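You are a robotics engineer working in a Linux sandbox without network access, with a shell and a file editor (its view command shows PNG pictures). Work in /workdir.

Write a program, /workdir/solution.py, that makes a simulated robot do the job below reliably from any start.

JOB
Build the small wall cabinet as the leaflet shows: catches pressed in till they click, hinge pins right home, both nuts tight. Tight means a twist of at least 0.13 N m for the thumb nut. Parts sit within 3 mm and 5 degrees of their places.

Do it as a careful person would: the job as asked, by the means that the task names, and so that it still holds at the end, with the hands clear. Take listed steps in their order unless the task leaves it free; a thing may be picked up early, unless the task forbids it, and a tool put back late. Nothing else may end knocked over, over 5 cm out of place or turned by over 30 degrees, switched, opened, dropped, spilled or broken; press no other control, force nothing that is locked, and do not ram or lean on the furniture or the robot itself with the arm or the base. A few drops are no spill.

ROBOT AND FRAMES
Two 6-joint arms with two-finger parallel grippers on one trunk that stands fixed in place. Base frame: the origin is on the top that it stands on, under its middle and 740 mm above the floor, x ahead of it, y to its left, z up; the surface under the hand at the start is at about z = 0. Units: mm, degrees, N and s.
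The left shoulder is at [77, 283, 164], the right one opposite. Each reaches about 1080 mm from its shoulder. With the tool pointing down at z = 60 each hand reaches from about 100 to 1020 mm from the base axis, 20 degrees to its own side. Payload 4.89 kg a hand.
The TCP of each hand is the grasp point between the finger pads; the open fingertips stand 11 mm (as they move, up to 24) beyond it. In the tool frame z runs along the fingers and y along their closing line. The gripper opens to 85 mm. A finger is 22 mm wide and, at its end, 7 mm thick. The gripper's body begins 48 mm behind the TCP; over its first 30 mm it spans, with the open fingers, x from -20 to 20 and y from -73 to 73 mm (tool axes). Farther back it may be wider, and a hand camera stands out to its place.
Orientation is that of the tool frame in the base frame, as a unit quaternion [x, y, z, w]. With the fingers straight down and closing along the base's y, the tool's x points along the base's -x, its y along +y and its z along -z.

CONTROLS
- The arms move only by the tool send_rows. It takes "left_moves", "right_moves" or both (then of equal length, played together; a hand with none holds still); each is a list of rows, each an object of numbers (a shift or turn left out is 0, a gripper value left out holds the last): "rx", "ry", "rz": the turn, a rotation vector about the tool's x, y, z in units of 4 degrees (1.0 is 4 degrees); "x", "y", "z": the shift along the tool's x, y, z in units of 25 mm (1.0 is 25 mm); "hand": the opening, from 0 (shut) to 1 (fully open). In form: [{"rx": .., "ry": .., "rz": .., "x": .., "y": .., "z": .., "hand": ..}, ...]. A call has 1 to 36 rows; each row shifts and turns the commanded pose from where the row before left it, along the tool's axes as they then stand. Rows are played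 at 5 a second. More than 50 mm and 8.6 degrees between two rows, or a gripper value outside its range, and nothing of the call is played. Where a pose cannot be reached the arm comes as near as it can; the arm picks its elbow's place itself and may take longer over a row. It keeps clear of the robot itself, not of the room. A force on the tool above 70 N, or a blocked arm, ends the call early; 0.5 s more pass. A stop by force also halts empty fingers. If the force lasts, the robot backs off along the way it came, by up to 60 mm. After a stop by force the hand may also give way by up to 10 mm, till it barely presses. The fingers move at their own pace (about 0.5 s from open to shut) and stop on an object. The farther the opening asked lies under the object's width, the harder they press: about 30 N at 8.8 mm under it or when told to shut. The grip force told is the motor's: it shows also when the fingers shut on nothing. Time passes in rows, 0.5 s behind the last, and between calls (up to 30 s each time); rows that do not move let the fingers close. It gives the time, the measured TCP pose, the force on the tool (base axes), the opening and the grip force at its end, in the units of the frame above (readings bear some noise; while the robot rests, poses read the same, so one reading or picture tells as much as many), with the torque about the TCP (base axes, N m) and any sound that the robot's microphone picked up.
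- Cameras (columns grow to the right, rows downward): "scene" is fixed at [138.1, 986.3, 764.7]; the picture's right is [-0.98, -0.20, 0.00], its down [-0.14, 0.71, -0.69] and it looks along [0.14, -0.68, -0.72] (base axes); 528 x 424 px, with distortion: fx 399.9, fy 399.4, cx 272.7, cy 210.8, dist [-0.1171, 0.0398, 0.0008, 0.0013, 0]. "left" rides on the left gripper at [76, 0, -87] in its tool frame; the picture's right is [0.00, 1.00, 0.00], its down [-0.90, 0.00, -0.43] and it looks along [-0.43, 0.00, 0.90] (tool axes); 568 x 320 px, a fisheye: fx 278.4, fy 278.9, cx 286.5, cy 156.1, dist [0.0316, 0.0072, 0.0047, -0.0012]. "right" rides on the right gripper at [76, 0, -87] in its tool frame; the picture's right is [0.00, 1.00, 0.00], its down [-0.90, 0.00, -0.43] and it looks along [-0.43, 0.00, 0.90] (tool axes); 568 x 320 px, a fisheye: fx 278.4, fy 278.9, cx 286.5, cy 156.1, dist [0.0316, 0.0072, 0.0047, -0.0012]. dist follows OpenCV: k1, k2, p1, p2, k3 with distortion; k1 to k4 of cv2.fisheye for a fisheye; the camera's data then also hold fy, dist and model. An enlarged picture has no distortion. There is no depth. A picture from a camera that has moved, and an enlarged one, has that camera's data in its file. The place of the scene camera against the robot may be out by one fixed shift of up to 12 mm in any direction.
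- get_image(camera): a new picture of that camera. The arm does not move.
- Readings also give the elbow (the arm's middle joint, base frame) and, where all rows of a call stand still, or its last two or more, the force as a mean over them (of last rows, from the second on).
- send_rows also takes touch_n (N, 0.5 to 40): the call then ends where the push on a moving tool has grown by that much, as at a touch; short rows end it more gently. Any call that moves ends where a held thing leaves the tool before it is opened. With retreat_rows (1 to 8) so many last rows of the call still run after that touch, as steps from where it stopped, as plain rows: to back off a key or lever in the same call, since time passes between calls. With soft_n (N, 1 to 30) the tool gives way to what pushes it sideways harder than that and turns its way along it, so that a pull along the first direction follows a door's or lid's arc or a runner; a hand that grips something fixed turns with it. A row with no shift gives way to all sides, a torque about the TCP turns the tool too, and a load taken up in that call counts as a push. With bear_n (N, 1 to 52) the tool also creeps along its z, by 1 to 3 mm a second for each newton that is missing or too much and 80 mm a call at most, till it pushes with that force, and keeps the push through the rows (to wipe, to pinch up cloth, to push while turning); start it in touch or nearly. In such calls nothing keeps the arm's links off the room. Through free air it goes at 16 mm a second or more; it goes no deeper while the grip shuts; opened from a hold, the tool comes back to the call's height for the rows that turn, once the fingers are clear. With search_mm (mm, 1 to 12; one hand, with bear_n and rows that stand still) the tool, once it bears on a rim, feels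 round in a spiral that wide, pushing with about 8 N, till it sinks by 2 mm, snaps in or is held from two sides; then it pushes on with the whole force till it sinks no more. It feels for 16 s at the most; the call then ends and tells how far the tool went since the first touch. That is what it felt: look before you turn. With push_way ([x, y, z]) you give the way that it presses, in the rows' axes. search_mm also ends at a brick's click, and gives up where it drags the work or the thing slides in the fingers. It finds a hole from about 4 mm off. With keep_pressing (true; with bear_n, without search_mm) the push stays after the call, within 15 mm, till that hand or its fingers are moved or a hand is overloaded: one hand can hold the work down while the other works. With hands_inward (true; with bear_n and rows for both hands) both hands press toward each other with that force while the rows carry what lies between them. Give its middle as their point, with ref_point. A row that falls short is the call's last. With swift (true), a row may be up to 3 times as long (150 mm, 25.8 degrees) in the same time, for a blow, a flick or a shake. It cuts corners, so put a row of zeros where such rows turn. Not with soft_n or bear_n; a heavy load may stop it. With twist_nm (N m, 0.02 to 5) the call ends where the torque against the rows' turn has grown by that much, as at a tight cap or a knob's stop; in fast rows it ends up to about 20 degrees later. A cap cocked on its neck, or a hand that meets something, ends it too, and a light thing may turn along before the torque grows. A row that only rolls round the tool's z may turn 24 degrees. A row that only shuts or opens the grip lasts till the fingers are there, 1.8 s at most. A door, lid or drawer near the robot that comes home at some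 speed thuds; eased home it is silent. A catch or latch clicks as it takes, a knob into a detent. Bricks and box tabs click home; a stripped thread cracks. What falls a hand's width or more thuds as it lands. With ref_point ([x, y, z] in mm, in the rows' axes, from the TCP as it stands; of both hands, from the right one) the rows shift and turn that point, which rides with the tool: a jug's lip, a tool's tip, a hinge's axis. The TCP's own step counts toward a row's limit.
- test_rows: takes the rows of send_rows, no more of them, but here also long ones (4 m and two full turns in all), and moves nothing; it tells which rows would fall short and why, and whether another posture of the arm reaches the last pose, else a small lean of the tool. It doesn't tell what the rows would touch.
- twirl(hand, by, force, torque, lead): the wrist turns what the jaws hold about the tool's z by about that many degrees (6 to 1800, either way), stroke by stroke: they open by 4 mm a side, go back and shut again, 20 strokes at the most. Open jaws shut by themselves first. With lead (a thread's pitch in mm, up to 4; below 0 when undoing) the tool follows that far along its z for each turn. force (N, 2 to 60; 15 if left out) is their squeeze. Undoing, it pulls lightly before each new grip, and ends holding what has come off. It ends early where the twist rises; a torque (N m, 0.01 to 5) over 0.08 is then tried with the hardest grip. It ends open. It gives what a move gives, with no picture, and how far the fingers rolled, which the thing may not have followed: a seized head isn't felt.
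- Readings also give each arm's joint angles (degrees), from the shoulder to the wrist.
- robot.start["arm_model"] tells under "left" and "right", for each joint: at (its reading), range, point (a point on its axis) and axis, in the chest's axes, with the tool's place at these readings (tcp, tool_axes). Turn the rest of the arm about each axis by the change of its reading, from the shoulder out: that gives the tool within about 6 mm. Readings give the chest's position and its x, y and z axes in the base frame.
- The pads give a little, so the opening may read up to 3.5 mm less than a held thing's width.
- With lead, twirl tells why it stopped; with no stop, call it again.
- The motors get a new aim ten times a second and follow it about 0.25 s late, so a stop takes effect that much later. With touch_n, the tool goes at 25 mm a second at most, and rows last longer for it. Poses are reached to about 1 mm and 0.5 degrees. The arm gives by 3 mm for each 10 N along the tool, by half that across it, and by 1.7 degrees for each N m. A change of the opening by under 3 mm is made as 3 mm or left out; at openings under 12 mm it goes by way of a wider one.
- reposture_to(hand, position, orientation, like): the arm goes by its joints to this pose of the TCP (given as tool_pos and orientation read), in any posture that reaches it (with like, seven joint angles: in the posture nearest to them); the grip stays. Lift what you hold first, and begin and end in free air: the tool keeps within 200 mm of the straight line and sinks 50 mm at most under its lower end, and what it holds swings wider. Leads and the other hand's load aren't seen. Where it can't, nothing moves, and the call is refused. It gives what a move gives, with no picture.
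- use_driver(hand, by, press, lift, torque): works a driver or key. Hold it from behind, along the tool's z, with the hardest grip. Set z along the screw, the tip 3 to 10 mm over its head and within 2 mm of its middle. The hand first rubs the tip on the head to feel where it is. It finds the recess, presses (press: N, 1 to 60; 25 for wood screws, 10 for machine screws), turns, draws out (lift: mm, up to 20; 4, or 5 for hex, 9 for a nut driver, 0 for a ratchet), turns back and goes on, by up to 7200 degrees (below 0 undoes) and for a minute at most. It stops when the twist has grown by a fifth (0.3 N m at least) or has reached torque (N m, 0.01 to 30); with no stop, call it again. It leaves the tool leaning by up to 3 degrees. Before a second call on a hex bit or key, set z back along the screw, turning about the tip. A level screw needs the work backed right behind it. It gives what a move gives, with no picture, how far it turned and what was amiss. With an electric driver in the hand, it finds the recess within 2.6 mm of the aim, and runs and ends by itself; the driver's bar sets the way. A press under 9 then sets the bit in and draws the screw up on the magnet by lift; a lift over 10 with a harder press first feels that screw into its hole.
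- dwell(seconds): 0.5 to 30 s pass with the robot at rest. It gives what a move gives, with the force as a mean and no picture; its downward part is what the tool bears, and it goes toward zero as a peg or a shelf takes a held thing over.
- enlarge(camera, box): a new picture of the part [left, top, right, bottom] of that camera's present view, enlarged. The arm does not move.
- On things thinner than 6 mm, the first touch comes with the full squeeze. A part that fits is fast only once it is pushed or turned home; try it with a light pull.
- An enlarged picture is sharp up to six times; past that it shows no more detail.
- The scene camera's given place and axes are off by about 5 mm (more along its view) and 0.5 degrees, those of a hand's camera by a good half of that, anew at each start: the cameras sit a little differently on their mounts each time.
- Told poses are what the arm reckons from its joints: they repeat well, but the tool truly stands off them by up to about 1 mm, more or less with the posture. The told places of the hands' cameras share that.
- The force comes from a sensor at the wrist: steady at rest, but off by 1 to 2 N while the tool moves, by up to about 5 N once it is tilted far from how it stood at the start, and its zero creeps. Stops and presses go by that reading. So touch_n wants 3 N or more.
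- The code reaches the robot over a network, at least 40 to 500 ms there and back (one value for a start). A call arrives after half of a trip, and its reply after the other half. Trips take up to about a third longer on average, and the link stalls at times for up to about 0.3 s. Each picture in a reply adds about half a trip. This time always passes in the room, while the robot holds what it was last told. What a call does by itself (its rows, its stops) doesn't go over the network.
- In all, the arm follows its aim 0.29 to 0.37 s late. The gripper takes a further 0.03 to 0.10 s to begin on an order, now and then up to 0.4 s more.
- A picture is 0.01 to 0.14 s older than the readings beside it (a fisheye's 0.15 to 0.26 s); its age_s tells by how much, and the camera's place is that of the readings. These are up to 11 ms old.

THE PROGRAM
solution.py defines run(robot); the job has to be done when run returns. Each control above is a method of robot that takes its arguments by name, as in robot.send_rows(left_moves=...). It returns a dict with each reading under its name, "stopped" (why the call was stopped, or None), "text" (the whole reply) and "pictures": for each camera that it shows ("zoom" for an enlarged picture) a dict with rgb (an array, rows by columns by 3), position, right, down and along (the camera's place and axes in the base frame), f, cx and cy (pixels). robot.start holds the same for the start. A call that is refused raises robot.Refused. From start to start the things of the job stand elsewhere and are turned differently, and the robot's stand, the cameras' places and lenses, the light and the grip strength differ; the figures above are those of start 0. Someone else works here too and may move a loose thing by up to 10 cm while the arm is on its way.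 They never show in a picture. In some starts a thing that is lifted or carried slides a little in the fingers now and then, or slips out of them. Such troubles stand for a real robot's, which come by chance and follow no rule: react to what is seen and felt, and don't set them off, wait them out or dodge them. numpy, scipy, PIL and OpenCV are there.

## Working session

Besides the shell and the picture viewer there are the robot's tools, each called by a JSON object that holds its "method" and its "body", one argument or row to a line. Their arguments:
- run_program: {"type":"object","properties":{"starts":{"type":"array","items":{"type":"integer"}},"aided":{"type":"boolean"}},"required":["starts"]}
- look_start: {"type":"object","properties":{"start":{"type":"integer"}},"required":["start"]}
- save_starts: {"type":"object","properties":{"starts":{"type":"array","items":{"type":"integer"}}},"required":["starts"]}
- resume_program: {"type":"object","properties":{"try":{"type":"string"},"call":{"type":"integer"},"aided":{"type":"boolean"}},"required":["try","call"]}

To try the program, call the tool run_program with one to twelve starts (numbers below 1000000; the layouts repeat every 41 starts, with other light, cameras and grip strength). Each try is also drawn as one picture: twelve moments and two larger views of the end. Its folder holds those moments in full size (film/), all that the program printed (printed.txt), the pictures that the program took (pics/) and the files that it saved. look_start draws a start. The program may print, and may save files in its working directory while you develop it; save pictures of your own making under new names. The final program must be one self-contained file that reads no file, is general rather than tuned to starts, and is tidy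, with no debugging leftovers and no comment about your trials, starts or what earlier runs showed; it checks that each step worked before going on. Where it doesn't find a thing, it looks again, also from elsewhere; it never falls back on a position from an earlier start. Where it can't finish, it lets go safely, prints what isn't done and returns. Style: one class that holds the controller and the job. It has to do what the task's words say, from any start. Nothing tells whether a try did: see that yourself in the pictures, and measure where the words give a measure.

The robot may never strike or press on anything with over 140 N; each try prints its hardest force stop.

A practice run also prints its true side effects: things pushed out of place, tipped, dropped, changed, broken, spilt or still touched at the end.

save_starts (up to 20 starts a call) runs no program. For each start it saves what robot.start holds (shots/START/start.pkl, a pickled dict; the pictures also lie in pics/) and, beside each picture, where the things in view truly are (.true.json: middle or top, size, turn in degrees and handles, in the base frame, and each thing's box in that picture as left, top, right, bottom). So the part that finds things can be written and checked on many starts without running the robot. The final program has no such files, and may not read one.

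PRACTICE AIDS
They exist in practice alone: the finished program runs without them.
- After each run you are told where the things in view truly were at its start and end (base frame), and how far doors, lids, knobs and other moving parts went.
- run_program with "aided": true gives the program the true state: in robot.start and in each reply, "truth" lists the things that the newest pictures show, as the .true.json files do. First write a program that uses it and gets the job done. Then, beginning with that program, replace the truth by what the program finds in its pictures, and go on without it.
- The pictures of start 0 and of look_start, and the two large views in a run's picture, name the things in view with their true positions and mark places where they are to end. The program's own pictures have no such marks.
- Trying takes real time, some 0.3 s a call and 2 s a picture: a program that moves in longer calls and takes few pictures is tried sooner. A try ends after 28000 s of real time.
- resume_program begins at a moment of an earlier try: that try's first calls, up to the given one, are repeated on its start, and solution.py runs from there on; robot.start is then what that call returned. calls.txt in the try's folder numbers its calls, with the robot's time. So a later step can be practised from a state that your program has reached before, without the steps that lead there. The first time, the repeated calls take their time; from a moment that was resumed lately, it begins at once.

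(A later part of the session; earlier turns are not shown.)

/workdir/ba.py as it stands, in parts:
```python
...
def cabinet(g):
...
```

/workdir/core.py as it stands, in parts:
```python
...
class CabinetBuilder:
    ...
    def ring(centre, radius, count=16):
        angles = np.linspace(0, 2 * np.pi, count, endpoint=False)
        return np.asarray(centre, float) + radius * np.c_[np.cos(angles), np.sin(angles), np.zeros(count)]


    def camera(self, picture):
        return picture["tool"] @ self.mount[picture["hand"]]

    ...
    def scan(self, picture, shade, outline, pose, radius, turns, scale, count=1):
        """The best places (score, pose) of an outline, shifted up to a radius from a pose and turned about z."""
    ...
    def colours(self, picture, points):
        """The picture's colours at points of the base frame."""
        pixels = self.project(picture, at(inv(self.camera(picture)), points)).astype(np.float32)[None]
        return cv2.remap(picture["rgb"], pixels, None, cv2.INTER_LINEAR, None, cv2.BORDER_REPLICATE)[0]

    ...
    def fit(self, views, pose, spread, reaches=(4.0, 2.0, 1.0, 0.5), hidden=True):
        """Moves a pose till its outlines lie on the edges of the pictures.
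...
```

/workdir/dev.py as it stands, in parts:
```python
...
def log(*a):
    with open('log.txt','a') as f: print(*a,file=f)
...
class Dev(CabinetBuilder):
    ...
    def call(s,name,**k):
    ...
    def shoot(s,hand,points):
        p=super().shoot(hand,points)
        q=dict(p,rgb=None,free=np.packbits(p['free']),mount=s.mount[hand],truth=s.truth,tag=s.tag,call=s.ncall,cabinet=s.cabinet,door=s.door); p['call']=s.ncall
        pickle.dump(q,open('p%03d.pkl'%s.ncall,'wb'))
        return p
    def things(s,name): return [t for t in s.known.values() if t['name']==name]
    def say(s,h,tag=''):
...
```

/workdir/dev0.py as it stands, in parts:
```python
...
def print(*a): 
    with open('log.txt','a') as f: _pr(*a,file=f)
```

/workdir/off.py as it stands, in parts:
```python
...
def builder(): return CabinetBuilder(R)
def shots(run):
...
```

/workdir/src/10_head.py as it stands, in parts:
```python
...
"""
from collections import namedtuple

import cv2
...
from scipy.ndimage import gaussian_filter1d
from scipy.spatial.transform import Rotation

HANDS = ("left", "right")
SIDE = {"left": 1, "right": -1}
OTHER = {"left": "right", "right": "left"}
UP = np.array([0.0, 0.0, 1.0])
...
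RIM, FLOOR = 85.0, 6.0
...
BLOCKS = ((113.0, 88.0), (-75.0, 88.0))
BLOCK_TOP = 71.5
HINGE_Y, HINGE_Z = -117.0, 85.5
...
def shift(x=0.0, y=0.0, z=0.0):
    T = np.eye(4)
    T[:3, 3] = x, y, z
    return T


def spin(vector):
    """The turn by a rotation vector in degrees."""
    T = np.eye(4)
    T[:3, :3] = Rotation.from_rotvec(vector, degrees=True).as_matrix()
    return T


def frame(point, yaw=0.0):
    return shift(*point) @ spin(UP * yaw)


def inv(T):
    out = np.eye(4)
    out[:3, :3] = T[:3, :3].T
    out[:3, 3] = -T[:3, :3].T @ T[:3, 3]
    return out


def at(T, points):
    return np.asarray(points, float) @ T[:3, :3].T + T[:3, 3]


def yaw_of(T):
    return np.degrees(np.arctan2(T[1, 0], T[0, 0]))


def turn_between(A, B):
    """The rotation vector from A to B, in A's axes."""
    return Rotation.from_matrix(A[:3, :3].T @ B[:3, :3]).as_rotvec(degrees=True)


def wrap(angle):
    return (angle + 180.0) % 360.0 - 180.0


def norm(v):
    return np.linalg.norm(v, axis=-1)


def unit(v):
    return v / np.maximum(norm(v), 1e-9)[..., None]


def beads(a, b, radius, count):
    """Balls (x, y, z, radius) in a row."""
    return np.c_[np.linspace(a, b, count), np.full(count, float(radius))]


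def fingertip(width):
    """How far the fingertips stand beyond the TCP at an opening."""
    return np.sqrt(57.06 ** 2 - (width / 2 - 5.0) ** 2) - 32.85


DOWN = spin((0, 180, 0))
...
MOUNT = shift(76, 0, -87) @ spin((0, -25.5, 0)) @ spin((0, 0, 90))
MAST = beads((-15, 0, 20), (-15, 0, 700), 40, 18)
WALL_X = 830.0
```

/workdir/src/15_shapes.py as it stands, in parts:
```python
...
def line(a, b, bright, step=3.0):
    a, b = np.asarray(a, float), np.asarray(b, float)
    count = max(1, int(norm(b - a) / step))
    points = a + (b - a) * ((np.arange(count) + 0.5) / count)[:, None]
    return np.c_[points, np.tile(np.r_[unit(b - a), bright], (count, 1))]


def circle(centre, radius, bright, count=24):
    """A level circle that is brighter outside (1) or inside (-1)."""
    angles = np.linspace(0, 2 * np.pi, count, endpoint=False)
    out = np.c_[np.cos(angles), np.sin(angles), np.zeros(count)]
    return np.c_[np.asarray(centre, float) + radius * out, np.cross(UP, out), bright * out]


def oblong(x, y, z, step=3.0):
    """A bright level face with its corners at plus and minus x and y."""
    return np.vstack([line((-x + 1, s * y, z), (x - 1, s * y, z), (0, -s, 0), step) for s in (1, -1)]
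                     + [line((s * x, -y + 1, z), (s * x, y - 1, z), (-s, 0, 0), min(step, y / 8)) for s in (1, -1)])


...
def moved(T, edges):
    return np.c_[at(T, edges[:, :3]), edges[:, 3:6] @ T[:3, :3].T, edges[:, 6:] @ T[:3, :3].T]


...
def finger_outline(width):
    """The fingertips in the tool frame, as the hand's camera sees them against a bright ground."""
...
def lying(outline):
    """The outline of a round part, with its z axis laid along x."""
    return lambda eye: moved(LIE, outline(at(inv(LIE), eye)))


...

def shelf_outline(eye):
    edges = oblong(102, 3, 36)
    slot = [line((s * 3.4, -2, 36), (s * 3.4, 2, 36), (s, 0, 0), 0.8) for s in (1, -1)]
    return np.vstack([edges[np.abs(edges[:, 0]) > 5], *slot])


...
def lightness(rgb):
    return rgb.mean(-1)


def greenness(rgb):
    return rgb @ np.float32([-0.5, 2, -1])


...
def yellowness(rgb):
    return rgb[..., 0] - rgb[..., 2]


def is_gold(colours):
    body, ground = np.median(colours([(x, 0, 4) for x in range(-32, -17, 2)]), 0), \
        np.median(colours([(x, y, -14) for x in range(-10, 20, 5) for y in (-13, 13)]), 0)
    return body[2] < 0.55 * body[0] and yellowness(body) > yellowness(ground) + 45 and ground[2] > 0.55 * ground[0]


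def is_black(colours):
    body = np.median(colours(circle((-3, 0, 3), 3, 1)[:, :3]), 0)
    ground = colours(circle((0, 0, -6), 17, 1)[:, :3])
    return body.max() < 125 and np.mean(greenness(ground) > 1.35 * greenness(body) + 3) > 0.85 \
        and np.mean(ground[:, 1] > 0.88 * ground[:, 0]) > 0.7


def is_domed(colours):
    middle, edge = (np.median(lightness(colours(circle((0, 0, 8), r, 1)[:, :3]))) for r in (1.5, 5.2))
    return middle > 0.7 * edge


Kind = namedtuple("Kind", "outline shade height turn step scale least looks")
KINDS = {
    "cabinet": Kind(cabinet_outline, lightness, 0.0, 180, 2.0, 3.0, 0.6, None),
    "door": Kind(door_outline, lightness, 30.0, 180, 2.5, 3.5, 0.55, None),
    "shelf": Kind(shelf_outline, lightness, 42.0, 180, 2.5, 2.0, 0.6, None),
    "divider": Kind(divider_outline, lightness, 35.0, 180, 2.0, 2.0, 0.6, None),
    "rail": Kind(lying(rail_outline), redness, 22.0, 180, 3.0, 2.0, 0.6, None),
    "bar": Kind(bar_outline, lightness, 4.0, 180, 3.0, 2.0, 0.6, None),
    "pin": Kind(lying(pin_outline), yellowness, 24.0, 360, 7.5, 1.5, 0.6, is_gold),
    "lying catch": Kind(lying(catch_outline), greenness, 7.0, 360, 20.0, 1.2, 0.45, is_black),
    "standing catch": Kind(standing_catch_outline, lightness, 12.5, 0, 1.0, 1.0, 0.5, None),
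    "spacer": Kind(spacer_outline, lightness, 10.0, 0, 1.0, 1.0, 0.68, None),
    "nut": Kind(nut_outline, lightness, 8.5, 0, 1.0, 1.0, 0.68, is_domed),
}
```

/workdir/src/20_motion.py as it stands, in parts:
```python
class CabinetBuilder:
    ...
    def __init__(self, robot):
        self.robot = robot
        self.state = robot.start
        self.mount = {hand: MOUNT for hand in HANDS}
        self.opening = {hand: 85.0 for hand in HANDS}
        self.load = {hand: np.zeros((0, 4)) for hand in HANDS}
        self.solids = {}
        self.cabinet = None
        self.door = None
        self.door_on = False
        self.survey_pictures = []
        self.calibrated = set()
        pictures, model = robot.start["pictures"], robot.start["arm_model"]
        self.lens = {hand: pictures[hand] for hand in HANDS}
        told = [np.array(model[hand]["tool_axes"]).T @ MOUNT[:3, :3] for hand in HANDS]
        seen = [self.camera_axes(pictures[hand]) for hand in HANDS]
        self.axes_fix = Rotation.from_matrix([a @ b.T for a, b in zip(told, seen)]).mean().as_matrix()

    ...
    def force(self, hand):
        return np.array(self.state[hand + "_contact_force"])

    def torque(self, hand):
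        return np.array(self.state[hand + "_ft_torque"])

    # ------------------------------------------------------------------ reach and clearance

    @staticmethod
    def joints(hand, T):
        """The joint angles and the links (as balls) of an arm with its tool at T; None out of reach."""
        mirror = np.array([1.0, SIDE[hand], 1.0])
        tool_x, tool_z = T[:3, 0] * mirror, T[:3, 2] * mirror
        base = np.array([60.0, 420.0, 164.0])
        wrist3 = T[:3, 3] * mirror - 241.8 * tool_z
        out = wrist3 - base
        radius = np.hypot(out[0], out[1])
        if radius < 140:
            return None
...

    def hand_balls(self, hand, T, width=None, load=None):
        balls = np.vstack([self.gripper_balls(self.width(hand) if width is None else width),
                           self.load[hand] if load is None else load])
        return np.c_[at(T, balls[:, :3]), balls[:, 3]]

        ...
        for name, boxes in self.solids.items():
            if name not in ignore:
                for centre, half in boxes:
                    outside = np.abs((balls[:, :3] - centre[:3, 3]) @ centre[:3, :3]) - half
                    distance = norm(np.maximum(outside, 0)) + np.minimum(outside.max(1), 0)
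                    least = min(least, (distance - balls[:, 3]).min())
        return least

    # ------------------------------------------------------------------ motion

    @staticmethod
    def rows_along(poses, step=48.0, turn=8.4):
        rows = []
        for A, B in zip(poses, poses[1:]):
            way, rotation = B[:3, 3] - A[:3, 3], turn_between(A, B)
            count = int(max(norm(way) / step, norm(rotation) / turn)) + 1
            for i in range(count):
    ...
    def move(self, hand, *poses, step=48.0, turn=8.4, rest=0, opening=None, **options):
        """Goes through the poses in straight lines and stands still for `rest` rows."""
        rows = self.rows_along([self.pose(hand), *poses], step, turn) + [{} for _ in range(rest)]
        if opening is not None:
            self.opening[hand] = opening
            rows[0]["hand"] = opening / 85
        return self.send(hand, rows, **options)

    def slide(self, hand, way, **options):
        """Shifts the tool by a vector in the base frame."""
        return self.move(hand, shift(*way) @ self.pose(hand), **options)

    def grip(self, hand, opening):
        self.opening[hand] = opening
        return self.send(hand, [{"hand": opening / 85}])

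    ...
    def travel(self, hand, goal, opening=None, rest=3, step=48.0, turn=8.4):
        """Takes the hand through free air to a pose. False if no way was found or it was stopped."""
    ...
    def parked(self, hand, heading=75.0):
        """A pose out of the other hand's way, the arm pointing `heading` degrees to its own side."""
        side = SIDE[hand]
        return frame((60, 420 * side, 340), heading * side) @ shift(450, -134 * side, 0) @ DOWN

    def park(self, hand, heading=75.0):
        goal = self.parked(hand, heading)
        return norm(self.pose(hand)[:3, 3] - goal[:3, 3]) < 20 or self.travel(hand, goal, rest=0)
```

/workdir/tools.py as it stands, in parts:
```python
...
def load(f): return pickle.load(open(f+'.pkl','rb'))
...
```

View /workdir/view/a.png

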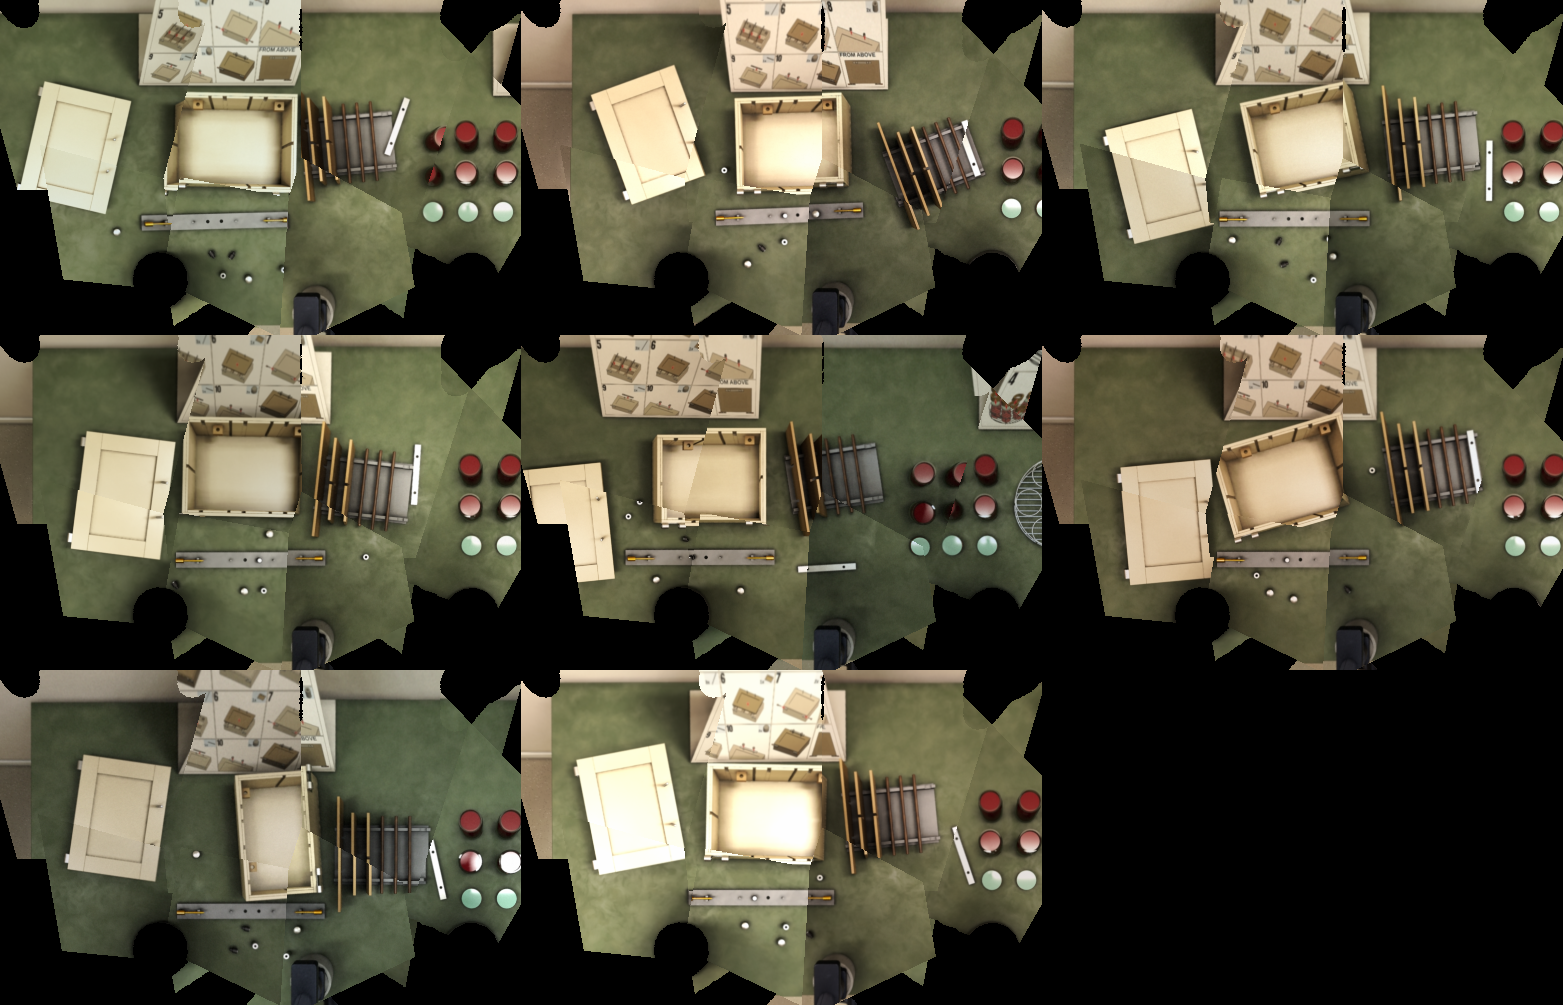

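```bash
cd /workdir && python3 - <<'EOF'
s=open('src/10_head.py').read()
s=s.replace("from collections import namedtuple\n","from functools import lru_cache\nfrom types import SimpleNamespace\n")
s=s.replace('''MAST = beads((-15, 0, 20), (-15, 0, 700), 40, 18)''','''MAST = beads((-15, 0, 20), (-180, 0, 800), 45, 18)''')
open('src/10_head.py','w').write(s)

s=open('src/15_shapes.py').read()
s=s[:s.index('def is_gold')]
s=s.replace('''def shelf_outline''','''def knuckle_outline(spans, z):
    """Bright hinge knuckles that reach over these spans of x, on either side."""
    return lambda eye: np.vstack([moved(shift(s * (a + b) / 2, HINGE_Y, z), oblong((b - a) / 2, 4, 4, 1.0))
                                  for a, b in spans for s in (1, -1)])


def leaflet_outline(eye):
    return np.vstack([line((0, -207, 0), (0, 207, 0), (1, 0, 0), 6.0),
                      *(line((2, s * 210, 0), (40, s * 210, 0), (0, -s, 0), 2.0) for s in (1, -1))])


def block_outline(eye):
    return circle((0, 0, 0), 4.3, 1, 40)


def shelf_outline''')
s+='''def is_gold(colours):
    body = np.median(colours([(x, 0, 4) for x in range(-32, -17, 2)]), 0)
    grounds = [np.median(colours([(x, y, -14) for x in range(-10, 20, 5)]), 0) for y in (-15, 15)]
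    return body[2] < 0.6 * body[0] and all(yellowness(body) > yellowness(ground) + 45 for ground in grounds) \\
        and any(ground[2] > 0.6 * ground[0] for ground in grounds)


def is_black(colours):
    body = np.median(colours(circle((-3, 0, 3), 3, 1)[:, :3]), 0)
    ground = colours(circle((0, 0, -6), 17, 1)[:, :3])
    return body.max() < 125 and np.mean(greenness(ground) > 1.3 * greenness(body) + 2) > 0.7


def is_domed(colours):
    middle, edge = (np.median(lightness(colours(circle((0, 0, 8), r, 1)[:, :3]))) for r in (1.5, 5.2))
    return middle > 0.7 * edge


def box(half, centre=(0, 0, 0), turn=(0, 0, 0)):
    return shift(*centre) @ spin(turn), np.array(half, float)


def from_above(tips, width, x=0.0, lean=0.0):
    """The tool in a part's frame: fingers shut to `width` along y, the middle of their tips at (x, 0, tips)."""
    return shift(x, 0, tips) @ spin((0, lean, 0)) @ DOWN @ shift(z=-fingertip(width))


def kind(outline, shade, heights, boxes, turn=180, step=2.5, scale=2.0, least=0.6, looks=None, count=1,
         width=0.0, opening=0.0, grasps=(), alike=()):
    """What a kind of thing looks like, where it may lie, how big it is and how it is taken."""
    return SimpleNamespace(**locals())


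HALF_TURN = [spin(UP * yaw) for yaw in (0, 180)]
ROUND = [spin(UP * yaw) for yaw in range(0, 360, 15)]
ROLLS = [spin((roll, 0, 0)) for roll in (0, 18, -18)]
KINDS = {
    "cabinet": kind(cabinet_outline, lightness, (0.0,),
                    [box((150, 110, 3), (0, 0, 3))] + [box((11, 10, 6), (x, y, BLOCK_TOP - 6)) for x, y in BLOCKS]
                    + [part for s in (1, -1) for part in (box((6, 110, RIM / 2), (s * 144, 0, RIM / 2)),
                                                          box((150, 6, RIM / 2), (0, s * 104, RIM / 2)),
                                                          box((26, 6.5, 6.5), (s * 124, HINGE_Y, HINGE_Z)))],
                    step=2.0, scale=3.0, least=0.58),
    "door": kind(door_outline, lightness, (30.0,),
                 [box((150, 110, 6), (0, 0, 6))] + [box((3, 3, 18), (x, y, 30)) for x, y in STUDS]
                 + [box((11, 6.5, 6.5), (s * 124, HINGE_Y, 0.5)) for s in (1, -1)],
                 scale=3.5, least=0.55, width=6.0, opening=30.0, alike=[np.eye(4)],
                 grasps=[frame((x, y, 0), np.degrees(np.arctan2(-x, y)) + flip) @ from_above(14.0, 6.0)
                         for x, y in STUDS for flip in (0, 180)]),
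    "leaflet": kind(leaflet_outline, lightness, (0.0,), [box((15, 212, 150), (81, 0, 127), (0, 27, 0)),
                                                         box((60, 212, 60), (130, 0, 60))],
                    turn=0, scale=3.5, least=0.35),
    "rack": kind(None, None, (0.0,), [box((80, 123, 3), (0, 0, 3)), box((5, 123, 11), (62, 0, 11)),
                                      box((5, 123, 11), (-62, 0, 11))]),
    "strip": kind(None, None, (0.0,), [box((200, 20, 5), (0, 0, 5))]),
    "shelf": kind(shelf_outline, lightness, (42.0,), [box((102, 3, 36))], count=2, width=6.0, opening=22.0,
                  grasps=[from_above(14.0, 6.0)], alike=HALF_TURN),
    "divider": kind(divider_outline, lightness, (35.0,), [box((142, 3, 29))], step=2.0, width=6.0, opening=22.0,
                    grasps=[from_above(7.0, 6.0)], alike=HALF_TURN),
    "rail": kind(lying(rail_outline), redness, (22.0, 4.0), [box((102.5, 4, 4))], step=3.0, count=3, width=8.0,
                 opening=22.0, grasps=[from_above(-6.5, 8.0)], alike=HALF_TURN),
    "bar": kind(bar_outline, lightness, (4.0, 22.0), [box((80, 8, 4))], step=3.0, least=0.68, width=16.0,
                opening=28.0, grasps=[from_above(-2.5, 16.0)], alike=HALF_TURN),
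    "pin": kind(lying(pin_outline), yellowness, (24.0, 6.0), [box((10, 6, 6), (-25.5, 0, 0)), box((25, 2.5, 2.5), (10, 0, 0))],
                turn=360, step=7.5, scale=1.5, looks=is_gold, count=2, width=12.0, opening=26.0, alike=ROLLS,
                grasps=[shift(-29.5) @ flip @ from_above(-5.5, 12.0) for flip in HALF_TURN]),
    "lying catch": kind(lying(catch_outline), greenness, (7.0,), [box((10.5, 7, 7))], turn=360, step=20.0, scale=1.2,
                        least=0.5, looks=is_black, count=2, width=14.0, opening=28.0, alike=[np.eye(4)]),
    "standing catch": kind(standing_catch_outline, lightness, (12.5,), [box((7, 7, 10.5))], turn=0, scale=1.0,
                           least=0.5, width=14.0, opening=28.0, grasps=[from_above(-0.5, 14.0, -3.0)], alike=ROUND),
    "spacer": kind(spacer_outline, lightness, (10.0, 20.0), [box((7, 7, 10))], turn=0, scale=1.0, least=0.68,
                   count=2, width=14.0, opening=28.0, grasps=[from_above(-4.0, 14.0)], alike=ROUND),
    "nut": kind(nut_outline, lightness, (8.5, 18.5), [box((9, 9, 8.5))], turn=0, scale=1.0, least=0.68,
                looks=is_domed, count=2, width=20.0, opening=34.0, grasps=[from_above(-5.0, 20.0)], alike=ROUND),
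}


@lru_cache(None)
def filling(name):
    """Balls that fill a kind of thing."""
    balls = []
    for centre, half in KINDS[name].boxes:
        radius = min(max(half.min(), 5.0), 10.0)
        steps = [np.linspace(-1, 1, int(np.ceil(h / radius))) * (h - radius) if h > radius + 1 else [0] for h in half]
        points = at(centre, np.reshape(np.meshgrid(*steps), (3, -1)).T)
        balls.append(np.c_[points, np.full(len(points), radius)])
    return np.vstack(balls)


def corners(name, margin=0.0):
    signs = np.reshape(np.meshgrid(*[(-1, 1)] * 3), (3, -1)).T
    return np.vstack([at(centre, signs * (half + (margin, margin, 0))) for centre, half in KINDS[name].boxes])
'''
open('src/15_shapes.py','w').write(s)

s=open('src/20_motion.py').read()
s=s.replace('''        self.load = {hand: np.zeros((0, 4)) for hand in HANDS}
        self.solids = {}
''','''        self.held = {hand: None for hand in HANDS}
        self.things = []
''').replace('''        self.door_on = False
''','')
a=s.index('    def hand_balls'); b=s.index('    # ------------------------------------------------------------------ motion')
s=s[:a]+'''    def hand_balls(self, hand, T, width=None):
        """The gripper at T with what it holds."""
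        balls, thing = self.gripper_balls(self.width(hand) if width is None else width), self.held[hand]
        if thing is not None:
            balls = np.vstack([balls, np.c_[at(thing.in_hand, filling(thing.name)[:, :3]), filling(thing.name)[:, 3]]])
        return np.c_[at(T, balls[:, :3]), balls[:, 3]]

    @staticmethod
    def gap(a, b):
        return (cdist(a[:, :3], b[:, :3]) - a[:, None, 3] - b[None, :, 3]).min()

    def robot_gap(self, hand, T, width=None, other=None):
        """The least distance of the hand at T from the robot itself, the other hand being at `other`."""
        arm = self.joints(hand, T)
        if arm is None:
            return -np.inf
        moving = np.vstack([arm[3], self.hand_balls(hand, T, width)])
        least = self.gap(moving, arm[1])
        moving = np.vstack([moving, arm[2], arm[1][-8:]])
        least = min(least, self.gap(moving, MAST))
        other = self.pose(OTHER[hand]) if other is None else other
        rest = self.joints(OTHER[hand], other)
        if rest is not None:
            least = min(least, self.gap(moving, np.vstack([*rest[1:], self.hand_balls(OTHER[hand], other)])))
        return least

    def clearance(self, balls, ignore=()):
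        """The least distance of balls from the wall and the known things."""
        boxes = [(thing.pose @ centre, half) for thing in self.things for centre, half in KINDS[thing.name].boxes
                 if not any(thing is other for other in (*ignore, *self.held.values()))]
        least = (WALL_X - balls[:, 0] - balls[:, 3]).min()
        if boxes:
            centres, halves = (np.array(column) for column in zip(*boxes))
            outside = np.abs((balls[:, :3] - centres[:, None, :3, 3]) @ centres[:, :3, :3]) - halves[:, None]
            least = min(least, (norm(np.maximum(outside, 0)) + np.minimum(outside.max(2), 0) - balls[:, 3]).min())
        return least

    def room_gap(self, hand, T, width=None):
        """The least distance of the arm with its hand at T from the table and the known things."""
        balls = np.vstack([*self.joints(hand, T)[2:], self.hand_balls(hand, T, width)])
        return min(self.clearance(balls), (balls[:, 2] - balls[:, 3]).min())

'''+s[b:]
s=s.replace('''    @staticmethod
    def gripper_balls(width):''','''    @staticmethod
    @lru_cache(64)
    def gripper_balls(width):''')
open('src/20_motion.py','w').write(s)
s=open('src/10_head.py').read()
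s=s.replace("from scipy.spatial.transform","from scipy.spatial.distance import cdist\nfrom scipy.spatial.transform")
open('src/10_head.py','w').write(s)
EOF
cat > src/40_find.py <<'EOF'

    # ------------------------------------------------------------------ finding things

    def add(self, name, pose):
        thing = SimpleNamespace(name=name, pose=pose, seat=None, in_hand=None)
        self.things.append(thing)
        return thing

    def forget(self, thing):
        self.things = [other for other in self.things if other is not thing]

    def loose(self, *names):
        return [thing for thing in self.things if thing.name in names and thing.seat is None]

    def set_cabinet(self, pose):
        self.cabinet.pose = pose
        for thing in self.things:
            if thing.seat is not None:
                thing.pose = pose @ thing.seat

    def taken_up(self, name, pose, but=None):
        """Whether another known thing is at this place."""
        for thing in self.things:
            if thing is not but and thing.name != "strip" and (thing.name != "rack" or KINDS[name].boxes[0][1][0] < 50):
                outline, place = corners(thing.name, 6.0), at(inv(thing.pose), pose[:3, 3])
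                if (place > outline.min(0))[:2].all() and (place < outline.max(0))[:2].all():
                    return True
        return False

    def spot(self, picture, name, pose, radius, turns=None, count=40):
        """The places (score, pose) round a pose where a picture shows a thing of this kind, best first."""
        sort = KINDS[name]
        turns = np.arange(0, max(sort.turn, 1), sort.step) if turns is None else turns
        scale = min(sort.scale, max(radius / 30, sort.scale / 2))
        return [(score, T) for score, T in self.scan(picture, sort.shade, sort.outline, pose, radius, turns, scale, count)
                if score > sort.least and (not sort.looks or sort.looks(lambda points: self.colours(picture, at(T, points))))]

    def pick_out(self, name, pictures, count):
        """Adds the best new things of a kind that the pictures show."""
        found = [(score, T, picture) for picture in pictures for score, T in
                 self.spot(picture, name, frame((*at(picture["tool"], (-20, 0, 0))[:2], KINDS[name].heights[0])), 330)]
        added = []
        for _, T, picture in sorted(found, key=lambda entry: -entry[0]):
            if len(added) < count and 0 < T[0, 3] < 640 and not self.taken_up(name, T):
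                if name in ("cabinet", "door"):
                    T = self.hinge_side(picture, name, T)
                added.append(self.add(name, T))
        return added

    def hinge_side(self, picture, name, pose):
        """The pose or its half turn, whichever has the knuckles where the picture shows them."""
        outline = knuckle_outline(((98, 112), (136, 150)), HINGE_Z) if name == "cabinet" else knuckle_outline(((113, 135),), 0.5)
        pose, _ = self.fit([(picture, lightness, KINDS[name].outline)], pose, (5, 5, 5, 0, 0, 2), (4, 2, 1))
        return max((pose @ S for S in HALF_TURN),
                   key=lambda T: self.scan(picture, lightness, outline, T, 4, (0,), 1.0)[0][0])

    def overview(self, hand, place, yaw):
        if self.go(hand, frame(place, yaw) @ DOWN, opening=85):
            self.survey_pictures.append(self.shoot(hand, at(self.pose(hand) @ MOUNT, [(-0.66, -0.9, 1), (0.66, 0.42, 1)])))

    def survey(self):
        """Looks over the table and notes where everything lies."""
        for hand, place, yaw in (("left", (450, 600, 400), 0), ("left", (430, 230, 400), 0), ("left", (330, 520, 380), -80),
                                 ("left", (260, 170, 380), -100), ("right", (400, -170, 400), 0),
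                                 ("right", (300, -380, 380), 60), ("right", (240, -20, 380), 100)):
            self.overview(hand, place, yaw)
        self.take_stock()

    def take_stock(self):
        pictures = self.survey_pictures
        self.cabinet, = self.pick_out("cabinet", pictures, 1)
        far_side = at(self.cabinet.pose, corners("cabinet"))[:, 0].max()
        behind = frame((far_side + 30, self.cabinet.pose[1, 3], 0))
        leaflets = [entry for picture in pictures for entry in self.spot(picture, "leaflet", behind, 140, (-2, 0, 2))
                    if 0 < entry[1][0, 3] - far_side < 90]
        self.add("leaflet", max(leaflets, key=lambda entry: entry[0])[1] if leaflets else shift(-15) @ behind)
        self.door, = self.pick_out("door", pictures, 1)
        for name in ("shelf", "divider", "rail", "bar", "pin", "spacer", "nut"):
            self.pick_out(name, pictures, KINDS[name].count)
        divider, rails = self.loose("divider"), self.loose("rail")
        if divider and rails:
            side = np.sign(at(inv(divider[0].pose), rails[0].pose[:3, 3])[1])
            self.add("rack", divider[0].pose @ shift(0, side * 106, -35))
        pins = [thing.pose[:3, 3] for thing in self.loose("pin")]
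        if len(pins) == 2:
            along = pins[1] - pins[0]
            strip = self.add("strip", frame((*np.mean(pins, 0)[:2], 0), np.degrees(np.arctan2(along[1], along[0]))))
            for x in (-18, 18):
                hole = strip.pose @ shift(x, 0, 12.5)
                if max([score for picture in pictures for score, _ in self.spot(picture, "standing catch", hole, 7)],
                       default=0) > 0.62:
                    self.add("standing catch", hole)
        self.pick_out("lying catch", pictures, 2 - len(self.loose("standing catch")))

    def examine(self, hand, thing, radius=14.0):
        """Measures a thing from where the hand is; False if it is not within the radius of its known place."""
        sort = KINDS[thing.name]
        picture = self.shoot(hand, at(thing.pose, corners(thing.name, radius + 6)))
        span = 3 * sort.step if radius < 30 else sort.turn / 2
        turns = np.arange(-span, span + 0.1, sort.step / 2) if sort.turn else (0,)
        eye, found = self.camera(picture)[:3, 3], []
        for height in {thing.pose[2, 3], *sort.heights}:
            guess = shift(*(thing.pose[:3, 3] - eye) * (height - thing.pose[2, 3]) / (thing.pose[2, 3] - eye[2])) @ thing.pose
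            found += [entry for entry in self.spot(picture, thing.name, guess, radius, turns, 5)
                      if not self.taken_up(thing.name, entry[1], thing)][:1]
        fits = [self.fit([(picture, sort.shade, sort.outline)], T, (3, 3, 0.3, 0, 0.1, 5 * bool(sort.turn)), (2, 1, 0.5, 0.3))
                for _, T in found]
        self.note(thing.name, "examine", [(round(s, 2), T[:3, 3].round(1), round(yaw_of(T), 2), round(share, 2))
                                          for (s, _), (T, share) in zip(found, fits)])
        if not fits:
            return False
        best = int(np.argmax([score + share for (score, _), (_, share) in zip(found, fits)]))
        thing.pose = frame(fits[best][0][:3, 3], yaw_of(fits[best][0]))
        return True

    def find_cabinet(self, picture, radius=12.0):
        """Measures the cabinet in a picture; False if it is not within the radius of its known place."""
        name = "cabinet" if self.door.seat is None else "door"
        offset = np.eye(4) if self.door.seat is None else self.door.seat
        span = 2.0 if radius < 30 else 30.0
        found = self.scan(picture, lightness, KINDS[name].outline, self.cabinet.pose @ offset, radius,
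                          np.arange(-span, span + 0.1, 1.0), 1.5 if radius < 30 else 2.5)
        pose, share = self.fit([(picture, lightness, KINDS[name].outline)], found[0][1], (4, 4, 0.5, 0.05, 0.05, 2),
                               (2.5, 1.2, 0.6, 0.4))
        self.note("cabinet", round(found[0][0], 2), round(share, 2), (pose @ inv(offset))[:3, 3].round(2), round(yaw_of(pose @ inv(offset)), 2))
        if share < 0.7:
            return False
        pose = pose @ inv(offset)
        self.set_cabinet(frame(pose[:3, 3], yaw_of(pose)))
        return True

    def over_cabinet(self, hand, height, opening=None):
        """Takes the hand over the cabinet, the camera looking across it."""
        centre = self.cabinet.pose[:3, 3]
        yaw = (yaw_of(self.cabinet.pose) + 45) % 90 - 45
        towards = unit(np.array([60.0, 420.0 * SIDE[hand], 0.0]) - centre)
        return any(self.go(hand, frame(centre + nearer * towards, yaw) @ shift(-25, 0, height) @ DOWN, opening=opening)
                   for nearer in (0, 40, 80, 130))

    def look_for_cabinet(self, hand):
        for height, radius in ((250, 130), (340, 160)):
            if self.over_cabinet(hand, height):
                picture = self.shoot(hand, at(self.cabinet.pose, corners("cabinet", height / 5)))
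                if self.find_cabinet(picture) or self.find_cabinet(picture, radius):
                    return picture
        raise RuntimeError("the cabinet was not found")

    def calibrate(self, hand):
        """Finds how the camera sits on the hand: its tilt from the cabinet's rim, its place from the fingers."""
        if hand in self.calibrated:
            return
        high = self.look_for_cabinet(hand)
        rim, share = self.fit([(high, lightness, cabinet_outline)], self.cabinet.pose, (5, 5, 5, 1, 1, 1), (2, 1, 0.5, 0.5))
        if share > 0.8 and self.door.seat is None:
            turn = spin(high["tool"][:3, :3].T @ np.degrees(np.cross(rim[:3, 2], UP)))
            self.mount[hand] = shift(*MOUNT[:3, 3]) @ turn @ shift(*-MOUNT[:3, 3]) @ MOUNT
        views = []
        for opening in (24.0, 70.0):
            self.over_cabinet(hand, 150 if self.door.seat is None else 200, opening)
            half, tip = self.width(hand) / 2 + 14, fingertip(self.width(hand))
            picture = self.shoot(hand, at(self.pose(hand), [(11, y, z) for y in (-half, half) for z in (tip + 12, tip - 20)]))
            picture["tool"] = np.eye(4)
            views.append((picture, lightness, lambda eye, width=picture["width"]: finger_outline(width)))
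        fingers, _ = self.fit(views[:1], np.eye(4), (6, 6, 0, 0, 0, 0), (7, 3, 1), hidden=False)
        fingers, share = self.fit(views, fingers, (4, 4, 4, 0, 0, 0.5), (3, 1.5, 0.6, 0.3), hidden=False)
        self.mount[hand] = inv(fingers) @ self.mount[hand]
        self.note("mount", hand, round(share, 2), (self.mount[hand] - MOUNT)[:3, 3].round(2), turn_between(MOUNT, self.mount[hand]).round(2))
        self.calibrated.add(hand)
        self.find_cabinet(high)
EOF
cat > src/50_handle.py <<'EOF'

    # ------------------------------------------------------------------ taking and placing

    def go(self, hand, goal, **options):
        """Travels to a pose, the other arm making room first where it has to."""
        if self.joints(hand, goal) is None:
            return False
        other = OTHER[hand]
        if self.robot_gap(hand, goal) > 60 and self.travel(hand, goal, **options):
            return True
        gaps = [min(self.robot_gap(hand, goal, other=self.parked(other, heading)), 40) for heading in PARKING]
        if max(gaps) < 0:
            return False
        self.park(other, PARKING[int(np.argmax(gaps))])
        return self.travel(hand, goal, **options)

    def ease(self, hand, T, width, thing, lift):
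        """How well the hand can work at T on a thing; below 0 where it cannot."""
        above = shift(z=lift) @ T
        arms = [self.joints(hand, pose) for pose in (T, above)]
        if None in arms:
            return -np.inf
        gripper = self.gripper_balls(width)
        balls = np.vstack([np.c_[at(T, gripper[:, :3]), gripper[:, 3]], arms[0][3]])
        room = min(self.clearance(balls, [thing]) + 1, (balls[:, 2] - balls[:, 3]).min() + 0.5)
        if room < 0:
            return room
        robot = -np.inf
        for heading in PARKING:
            other = self.parked(OTHER[hand], heading)
            robot = max(robot, min(self.robot_gap(hand, pose, width, other) for pose in (T, above)))
            if robot > 40:
                break
        if robot < 0:
            return robot
        sight = self.clearance(beads(at(above, MOUNT[:3, 3]), at(T, (0, 0, 10)), 4, 30), [thing]) > 0
        stretch = min(arm[0][2] for arm in arms)
        return 100 + 2 * min(room, 12) + min(robot, 60) / 3 + 25 * sight + min(stretch, 60) / 3 \
            - np.degrees(np.arccos(min(-T[2, 2], 1))) - max(abs(arms[0][0][5]) - 60, 0) / 12

    def easiest(self, hand, poses, width, thing, lift):
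        return max(((self.ease(hand, T, width, thing, lift), i) for i, T in enumerate(poses)), key=lambda entry: entry[0])

    def plans(self, thing, seat, grasps=None):
        """The ways (hand, grasp) of taking a thing so that the same hand can bring it to the seat, best first."""
        sort, plans = KINDS[thing.name], []
        for hand in HANDS:
            for grasp in sort.grasps if grasps is None else grasps:
                there, _ = self.easiest(hand, [seat @ S @ grasp for S in sort.alike], sort.width + 6, thing, 60)
                for S in sort.alike if there > 0 else ():
                    here = self.ease(hand, thing.pose @ S @ grasp, sort.opening, thing, 100)
                    if here > 0:
                        plans.append((here + there + 12 * (hand in self.calibrated), hand, S @ grasp, S))
        return [plan[1:] for plan in sorted(plans, key=lambda plan: -plan[0])]

    def settle(self, hand, goal, within=0.2, away=(0, 0, 4), lever=0.0):
        """Brings the tool closely to a pose. The joints stick, so each new try comes in from the same side."""
        base = np.array([60.0, 420.0 * SIDE[hand], 0.0])
        aside = shift(*away) @ shift(*base) @ spin(UP * 0.2) @ shift(*-base) @ goal @ spin((0, 0, 0.7))
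        for _ in range(5):
            if self.move(hand, aside, goal, rest=3)["stopped"]:
                raise RuntimeError("the hand met something")
            miss = self.pose(hand)[:3, 3] - goal[:3, 3]
            miss -= 0.7 * unit(np.array(away, float)) * (miss @ unit(np.array(away, float)))
            turn = np.radians(turn_between(goal, self.pose(hand)))
            self.note("  settle", miss.round(2), np.degrees(turn).round(2))
            if norm(miss) + lever * abs(turn[2]) < within:
                return

    def take(self, hand, thing, grasp, alike=np.eye(4)):
        """Looks at a thing from above, and grips it."""
        sort = KINDS[thing.name]
        self.calibrate(hand)
        if not self.go(hand, shift(z=100) @ thing.pose @ grasp, opening=sort.opening):
            raise RuntimeError("no way to the " + thing.name)
        if not self.examine(hand, thing):
            raise RuntimeError("the " + thing.name + " was not where it had been seen")
        goal = thing.pose @ grasp
        self.move(hand, shift(z=32) @ goal)
        self.settle(hand, shift(z=28) @ goal, 0.6)
        self.move(hand, goal, touch_n=7, step=5, rest=2)
        if self.pose(hand)[2, 3] > goal[2, 3] + 3:
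            self.slide(hand, UP * 60)
            raise RuntimeError("the fingers met something over the " + thing.name)
        self.grip(hand, 0)
        self.note("  grip", self.width(hand), self.force(hand), at(inv(goal), self.pose(hand)[:3, 3]).round(2))
        if not sort.width - 4 < self.width(hand) < sort.width + 1.5:
            self.grip(hand, sort.opening)
            self.slide(hand, UP * 60)
            raise RuntimeError("the grip missed the " + thing.name)
        error = inv(self.pose(hand)) @ goal
        thing.in_hand = shift(error[0, 3], 0, error[2, 3]) @ inv(grasp) @ alike
        self.held[hand] = thing

    def fetch(self, thing, seat, lift=100):
        plans = self.plans(thing, self.cabinet.pose @ seat)
        if not plans:
            raise RuntimeError("no hand can bring the " + thing.name)
        hand, grasp, alike = plans[0]
        self.take(hand, thing, grasp, alike)
        self.slide(hand, UP * 12, step=6)
        self.slide(hand, UP * (lift - 12), step=30)
        return hand

    def release(self, hand, seat=None, wider=8.0, up=60.0):
        thing = self.held[hand]
        thing.pose, thing.seat = self.pose(hand) @ thing.in_hand, seat
        self.grip(hand, KINDS[thing.name].width + wider)
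        self.held[hand] = None
        self.slide(hand, UP * up, rest=2)

    def facing(self, hand, seat):
        """The seat, turned so that the hand has it easiest with the thing it holds."""
        thing = self.held[hand]
        sort = KINDS[thing.name]
        poses = [self.cabinet.pose @ seat @ S @ inv(thing.in_hand) for S in sort.alike]
        return seat @ sort.alike[self.easiest(hand, poses, sort.width + 6, thing, 60)[1]]

    def aim(self, hand, seat):
        """The tool's pose that has the held thing on a seat of the cabinet."""
        return self.cabinet.pose @ seat @ inv(self.held[hand].in_hand)

    def measure_held(self, hand, picture, spread):
        thing = self.held[hand]
        sort = KINDS[thing.name]
        pose, share = self.fit([(picture, sort.shade, self.shown(hand))], picture["tool"] @ thing.in_hand, spread,
                               (3, 1.5, 0.6, 0.3), hidden=False)
        change = inv(thing.in_hand) @ inv(picture["tool"]) @ pose
        self.note("  held", round(share, 2), change[:3, 3].round(2), turn_between(np.eye(4), change).round(2))
        return change, share

    def shown(self, hand):
        """The outline of the held thing, without what the fingers hide."""
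        thing = self.held[hand]

        def outline(eye):
            edges = KINDS[thing.name].outline(eye)
            return edges[at(thing.in_hand, edges[:, :3])[:, 0] > (13 if KINDS[thing.name].turn else -9)]
        return outline

    def lower(self, hand, goal, force=6.0, beyond=2.0):
        """Goes down to a pose till it is felt; gives how far short of it the tool ended."""
        self.slide(hand, UP * (goal[2, 3] - beyond - self.pose(hand)[2, 3]), touch_n=force, step=5, rest=1)
        return self.pose(hand)[2, 3] - goal[2, 3]

    def feel_in(self, hand, force=10.0, reach=3.0, **options):
        return self.call("send_rows", **{hand + "_moves": [{}] * 2}, bear_n=force, search_mm=reach, **options)

    def note(self, *words):
        pass
EOF
sed -i 's/^WALL_X = 830.0/WALL_X = 830.0\nPARKING = (75.0, 120.0, 160.0, -140.0)/' src/10_head.py
cat > src/60_job.py <<'EOF'

    # ------------------------------------------------------------------ the job

    def set_in(self, thing, seat, entry):
        """Lowers a board or a rail into its grooves; `entry` is how far it sinks from the rim on."""
        hand = self.fetch(thing, seat, 110)
        seat = self.facing(hand, seat)
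        if not self.go(hand, shift(z=entry + 12) @ self.aim(hand, seat)):
            raise RuntimeError("no way to the cabinet")
        picture = self.shoot(hand, np.vstack([at(self.cabinet.pose, corners("cabinet", 8))[1::2],
                                              at(self.pose(hand) @ thing.in_hand, corners(thing.name, 8))]))
        self.find_cabinet(picture)
        self.measure_held(hand, picture, (3, 0.3, 1, 0, 0.5, 0.2))
        goal = self.aim(hand, seat)
        self.settle(hand, shift(z=entry + 2) @ goal, 0.25, lever=100)
        short = self.lower(hand, goal)
        self.note("  short", round(short, 2))
        if short > 2:
            self.feel_in(hand)
            short = self.lower(hand, goal)
            self.note("  short", round(short, 2), at(inv(goal), self.pose(hand)[:3, 3]).round(2))
        self.release(hand, seat)
        return hand

    def set_catch(self, thing, block):
        seat = frame((*block, BLOCK_TOP + 2.5))
        hand = self.fetch(thing, seat)
        seat = self.facing(hand, seat)
        if not self.go(hand, shift(z=36) @ self.aim(hand, seat)):
            raise RuntimeError("no way to the cabinet")
        hole = self.cabinet.pose @ frame((*block, BLOCK_TOP))
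        picture = self.shoot(hand, np.vstack([self.ring(hole[:3, 3], 16), at(self.pose(hand) @ thing.in_hand, corners(thing.name, 4))]))
        score, pose = self.scan(picture, lightness, block_outline, hole, 8, (0,), 0.4)[0]
        pose, share = self.fit([(picture, lightness, block_outline)], pose, (2, 2, 0, 0, 0, 0), (1, 0.5, 0.3))
        self.note("  hole", round(score, 2), round(share, 2), at(inv(hole), pose[:3, 3]).round(2))
        self.set_cabinet(shift(*(pose - hole)[:3, 3]) @ self.cabinet.pose)
        self.measure_held(hand, picture, (2, 2, 2, 0, 0, 0))
        goal = self.aim(hand, seat)
        self.settle(hand, shift(z=10) @ goal, 0.25)
        short = self.lower(hand, goal)
        self.note("  short", round(short, 2))
        if short > 6:
            self.feel_in(hand, 20)
        self.call("send_rows", **{hand + "_moves": [{}] * 8}, bear_n=30)
        self.note("  short", at(inv(goal), self.pose(hand)[:3, 3]).round(2))
        self.release(hand, seat)
        self.shoot(hand, self.ring(hole[:3, 3], 20))
EOF
python3 - <<'EOF'
s=open('/workdir/dev.py').read()
s=s.replace("cabinet=s.cabinet,door=s.door)","things=[(t.name,t.pose,t.seat,t.in_hand,t is s.held[hand]) for t in s.things])")
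s=s.replace("def things(s,name)","def true(s,name)")
s+='''
    def note(s,*w): log('#%d'%s.ncall,*w)
    KEEP=('mount','opening','held','things','cabinet','door','calibrated','axes_fix','lens','ncall')
    def save(s,tag):
        d={k:getattr(s,k) for k in s.KEEP}; d['lens']={h:dict(v,rgb=np.zeros((320,568,0))) for h,v in d['lens'].items()}
        pickle.dump(d,open('state_%s.pkl'%tag,'wb')); log('== %s at call %d, %.0f s'%(tag,s.ncall,s.state['clock']))
    @classmethod
    def resume(cls,robot,blob):
        import base64
        s=cls.__new__(cls); s.robot=robot; s.state=robot.start; s.truth=[]; s.known={}; s.tag=''; s.survey_pictures=[]
        s.__dict__.update(pickle.loads(base64.b64decode(blob)))
        if 'clock' not in s.state: s.call('dwell',seconds=0.5)
        return s
    def trial(s,tag,f,*a):
        import traceback
        s.tag=tag; log('--',tag)
        try: r=f(*a)
        except Exception: log(traceback.format_exc()[-700:]); r=None
        s.call('dwell',seconds=0.5); s.save(tag); return r
'''
open('/workdir/dev.py','w').write(s)
EOF
./build.sh exp.py; cat > t.py <<'EOF'
from off import *
import time
for run in sorted(glob.glob('runs/012_*'))[int(sys.argv[1])::2]:
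    s=builder(); s.survey_pictures=[p for p in shots(run) if p['tag']=='survey']
    K=pickle.load(open(run+'/truth.pkl','rb')); t0=time.time()
    s.take_stock(); o=[]
    for t in s.things:
        c=at(t.pose,(0,-6.7,0)) if t.name in('cabinet','door') else t.pose[:3,3]
        d,k=min(((norm(c[:2]-k['centre'][:2]),i) for i,k in enumerate(K))); k=K[k]
        if d>8 or k['name'][-3:]!=t.name[-3:] or (t.name in('cabinet','door') and abs(wrap(k['yaw']-yaw_of(t.pose)))>3): o.append('%s(%d,%d,%d)'%(t.name,*t.pose[:2,3],yaw_of(t.pose)))
    print(run[14:],len(s.things),'%.0fs'%(time.time()-t0),*o); pickle.dump(s.things,open(run+'/things.pkl','wb'))
EOF
export OMP_NUM_THREADS=1; python3 t.py 0 & python3 t.py 1; wait
```

```text
12 20 58s leaflet(570,80,0) bar(418,-352,21) nut(239,51,0) rack(373,-254,19) strip(239,127,-86)
17 20 45s leaflet(580,169,0) nut(279,128,0) rack(397,-126,174) strip(213,174,-89) lying catch(344,-596,19)
20 20 42s leaflet(582,160,2) divider(484,-114,9) bar(472,-312,9) spacer(447,-50,0) nut(108,175,0) rack(502,-218,9) strip(213,170,91)
9 20 38s leaflet(571,184,0) nut(87,152,0) rack(417,-142,6) strip(204,204,89)
11 20 61s leaflet(586,267,0) nut(69,183,0) rack(425,-87,6) strip(219,274,-89)
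13 20 46s leaflet(586,173,0) nut(128,62,0) rack(424,-197,6) strip(227,169,-90)
2 20 41s leaflet(591,417,0) nut(131,259,0) rack(429,10,8) strip(218,370,89)
5 20 37s leaflet(538,162,0) rack(318,-173,0)
```

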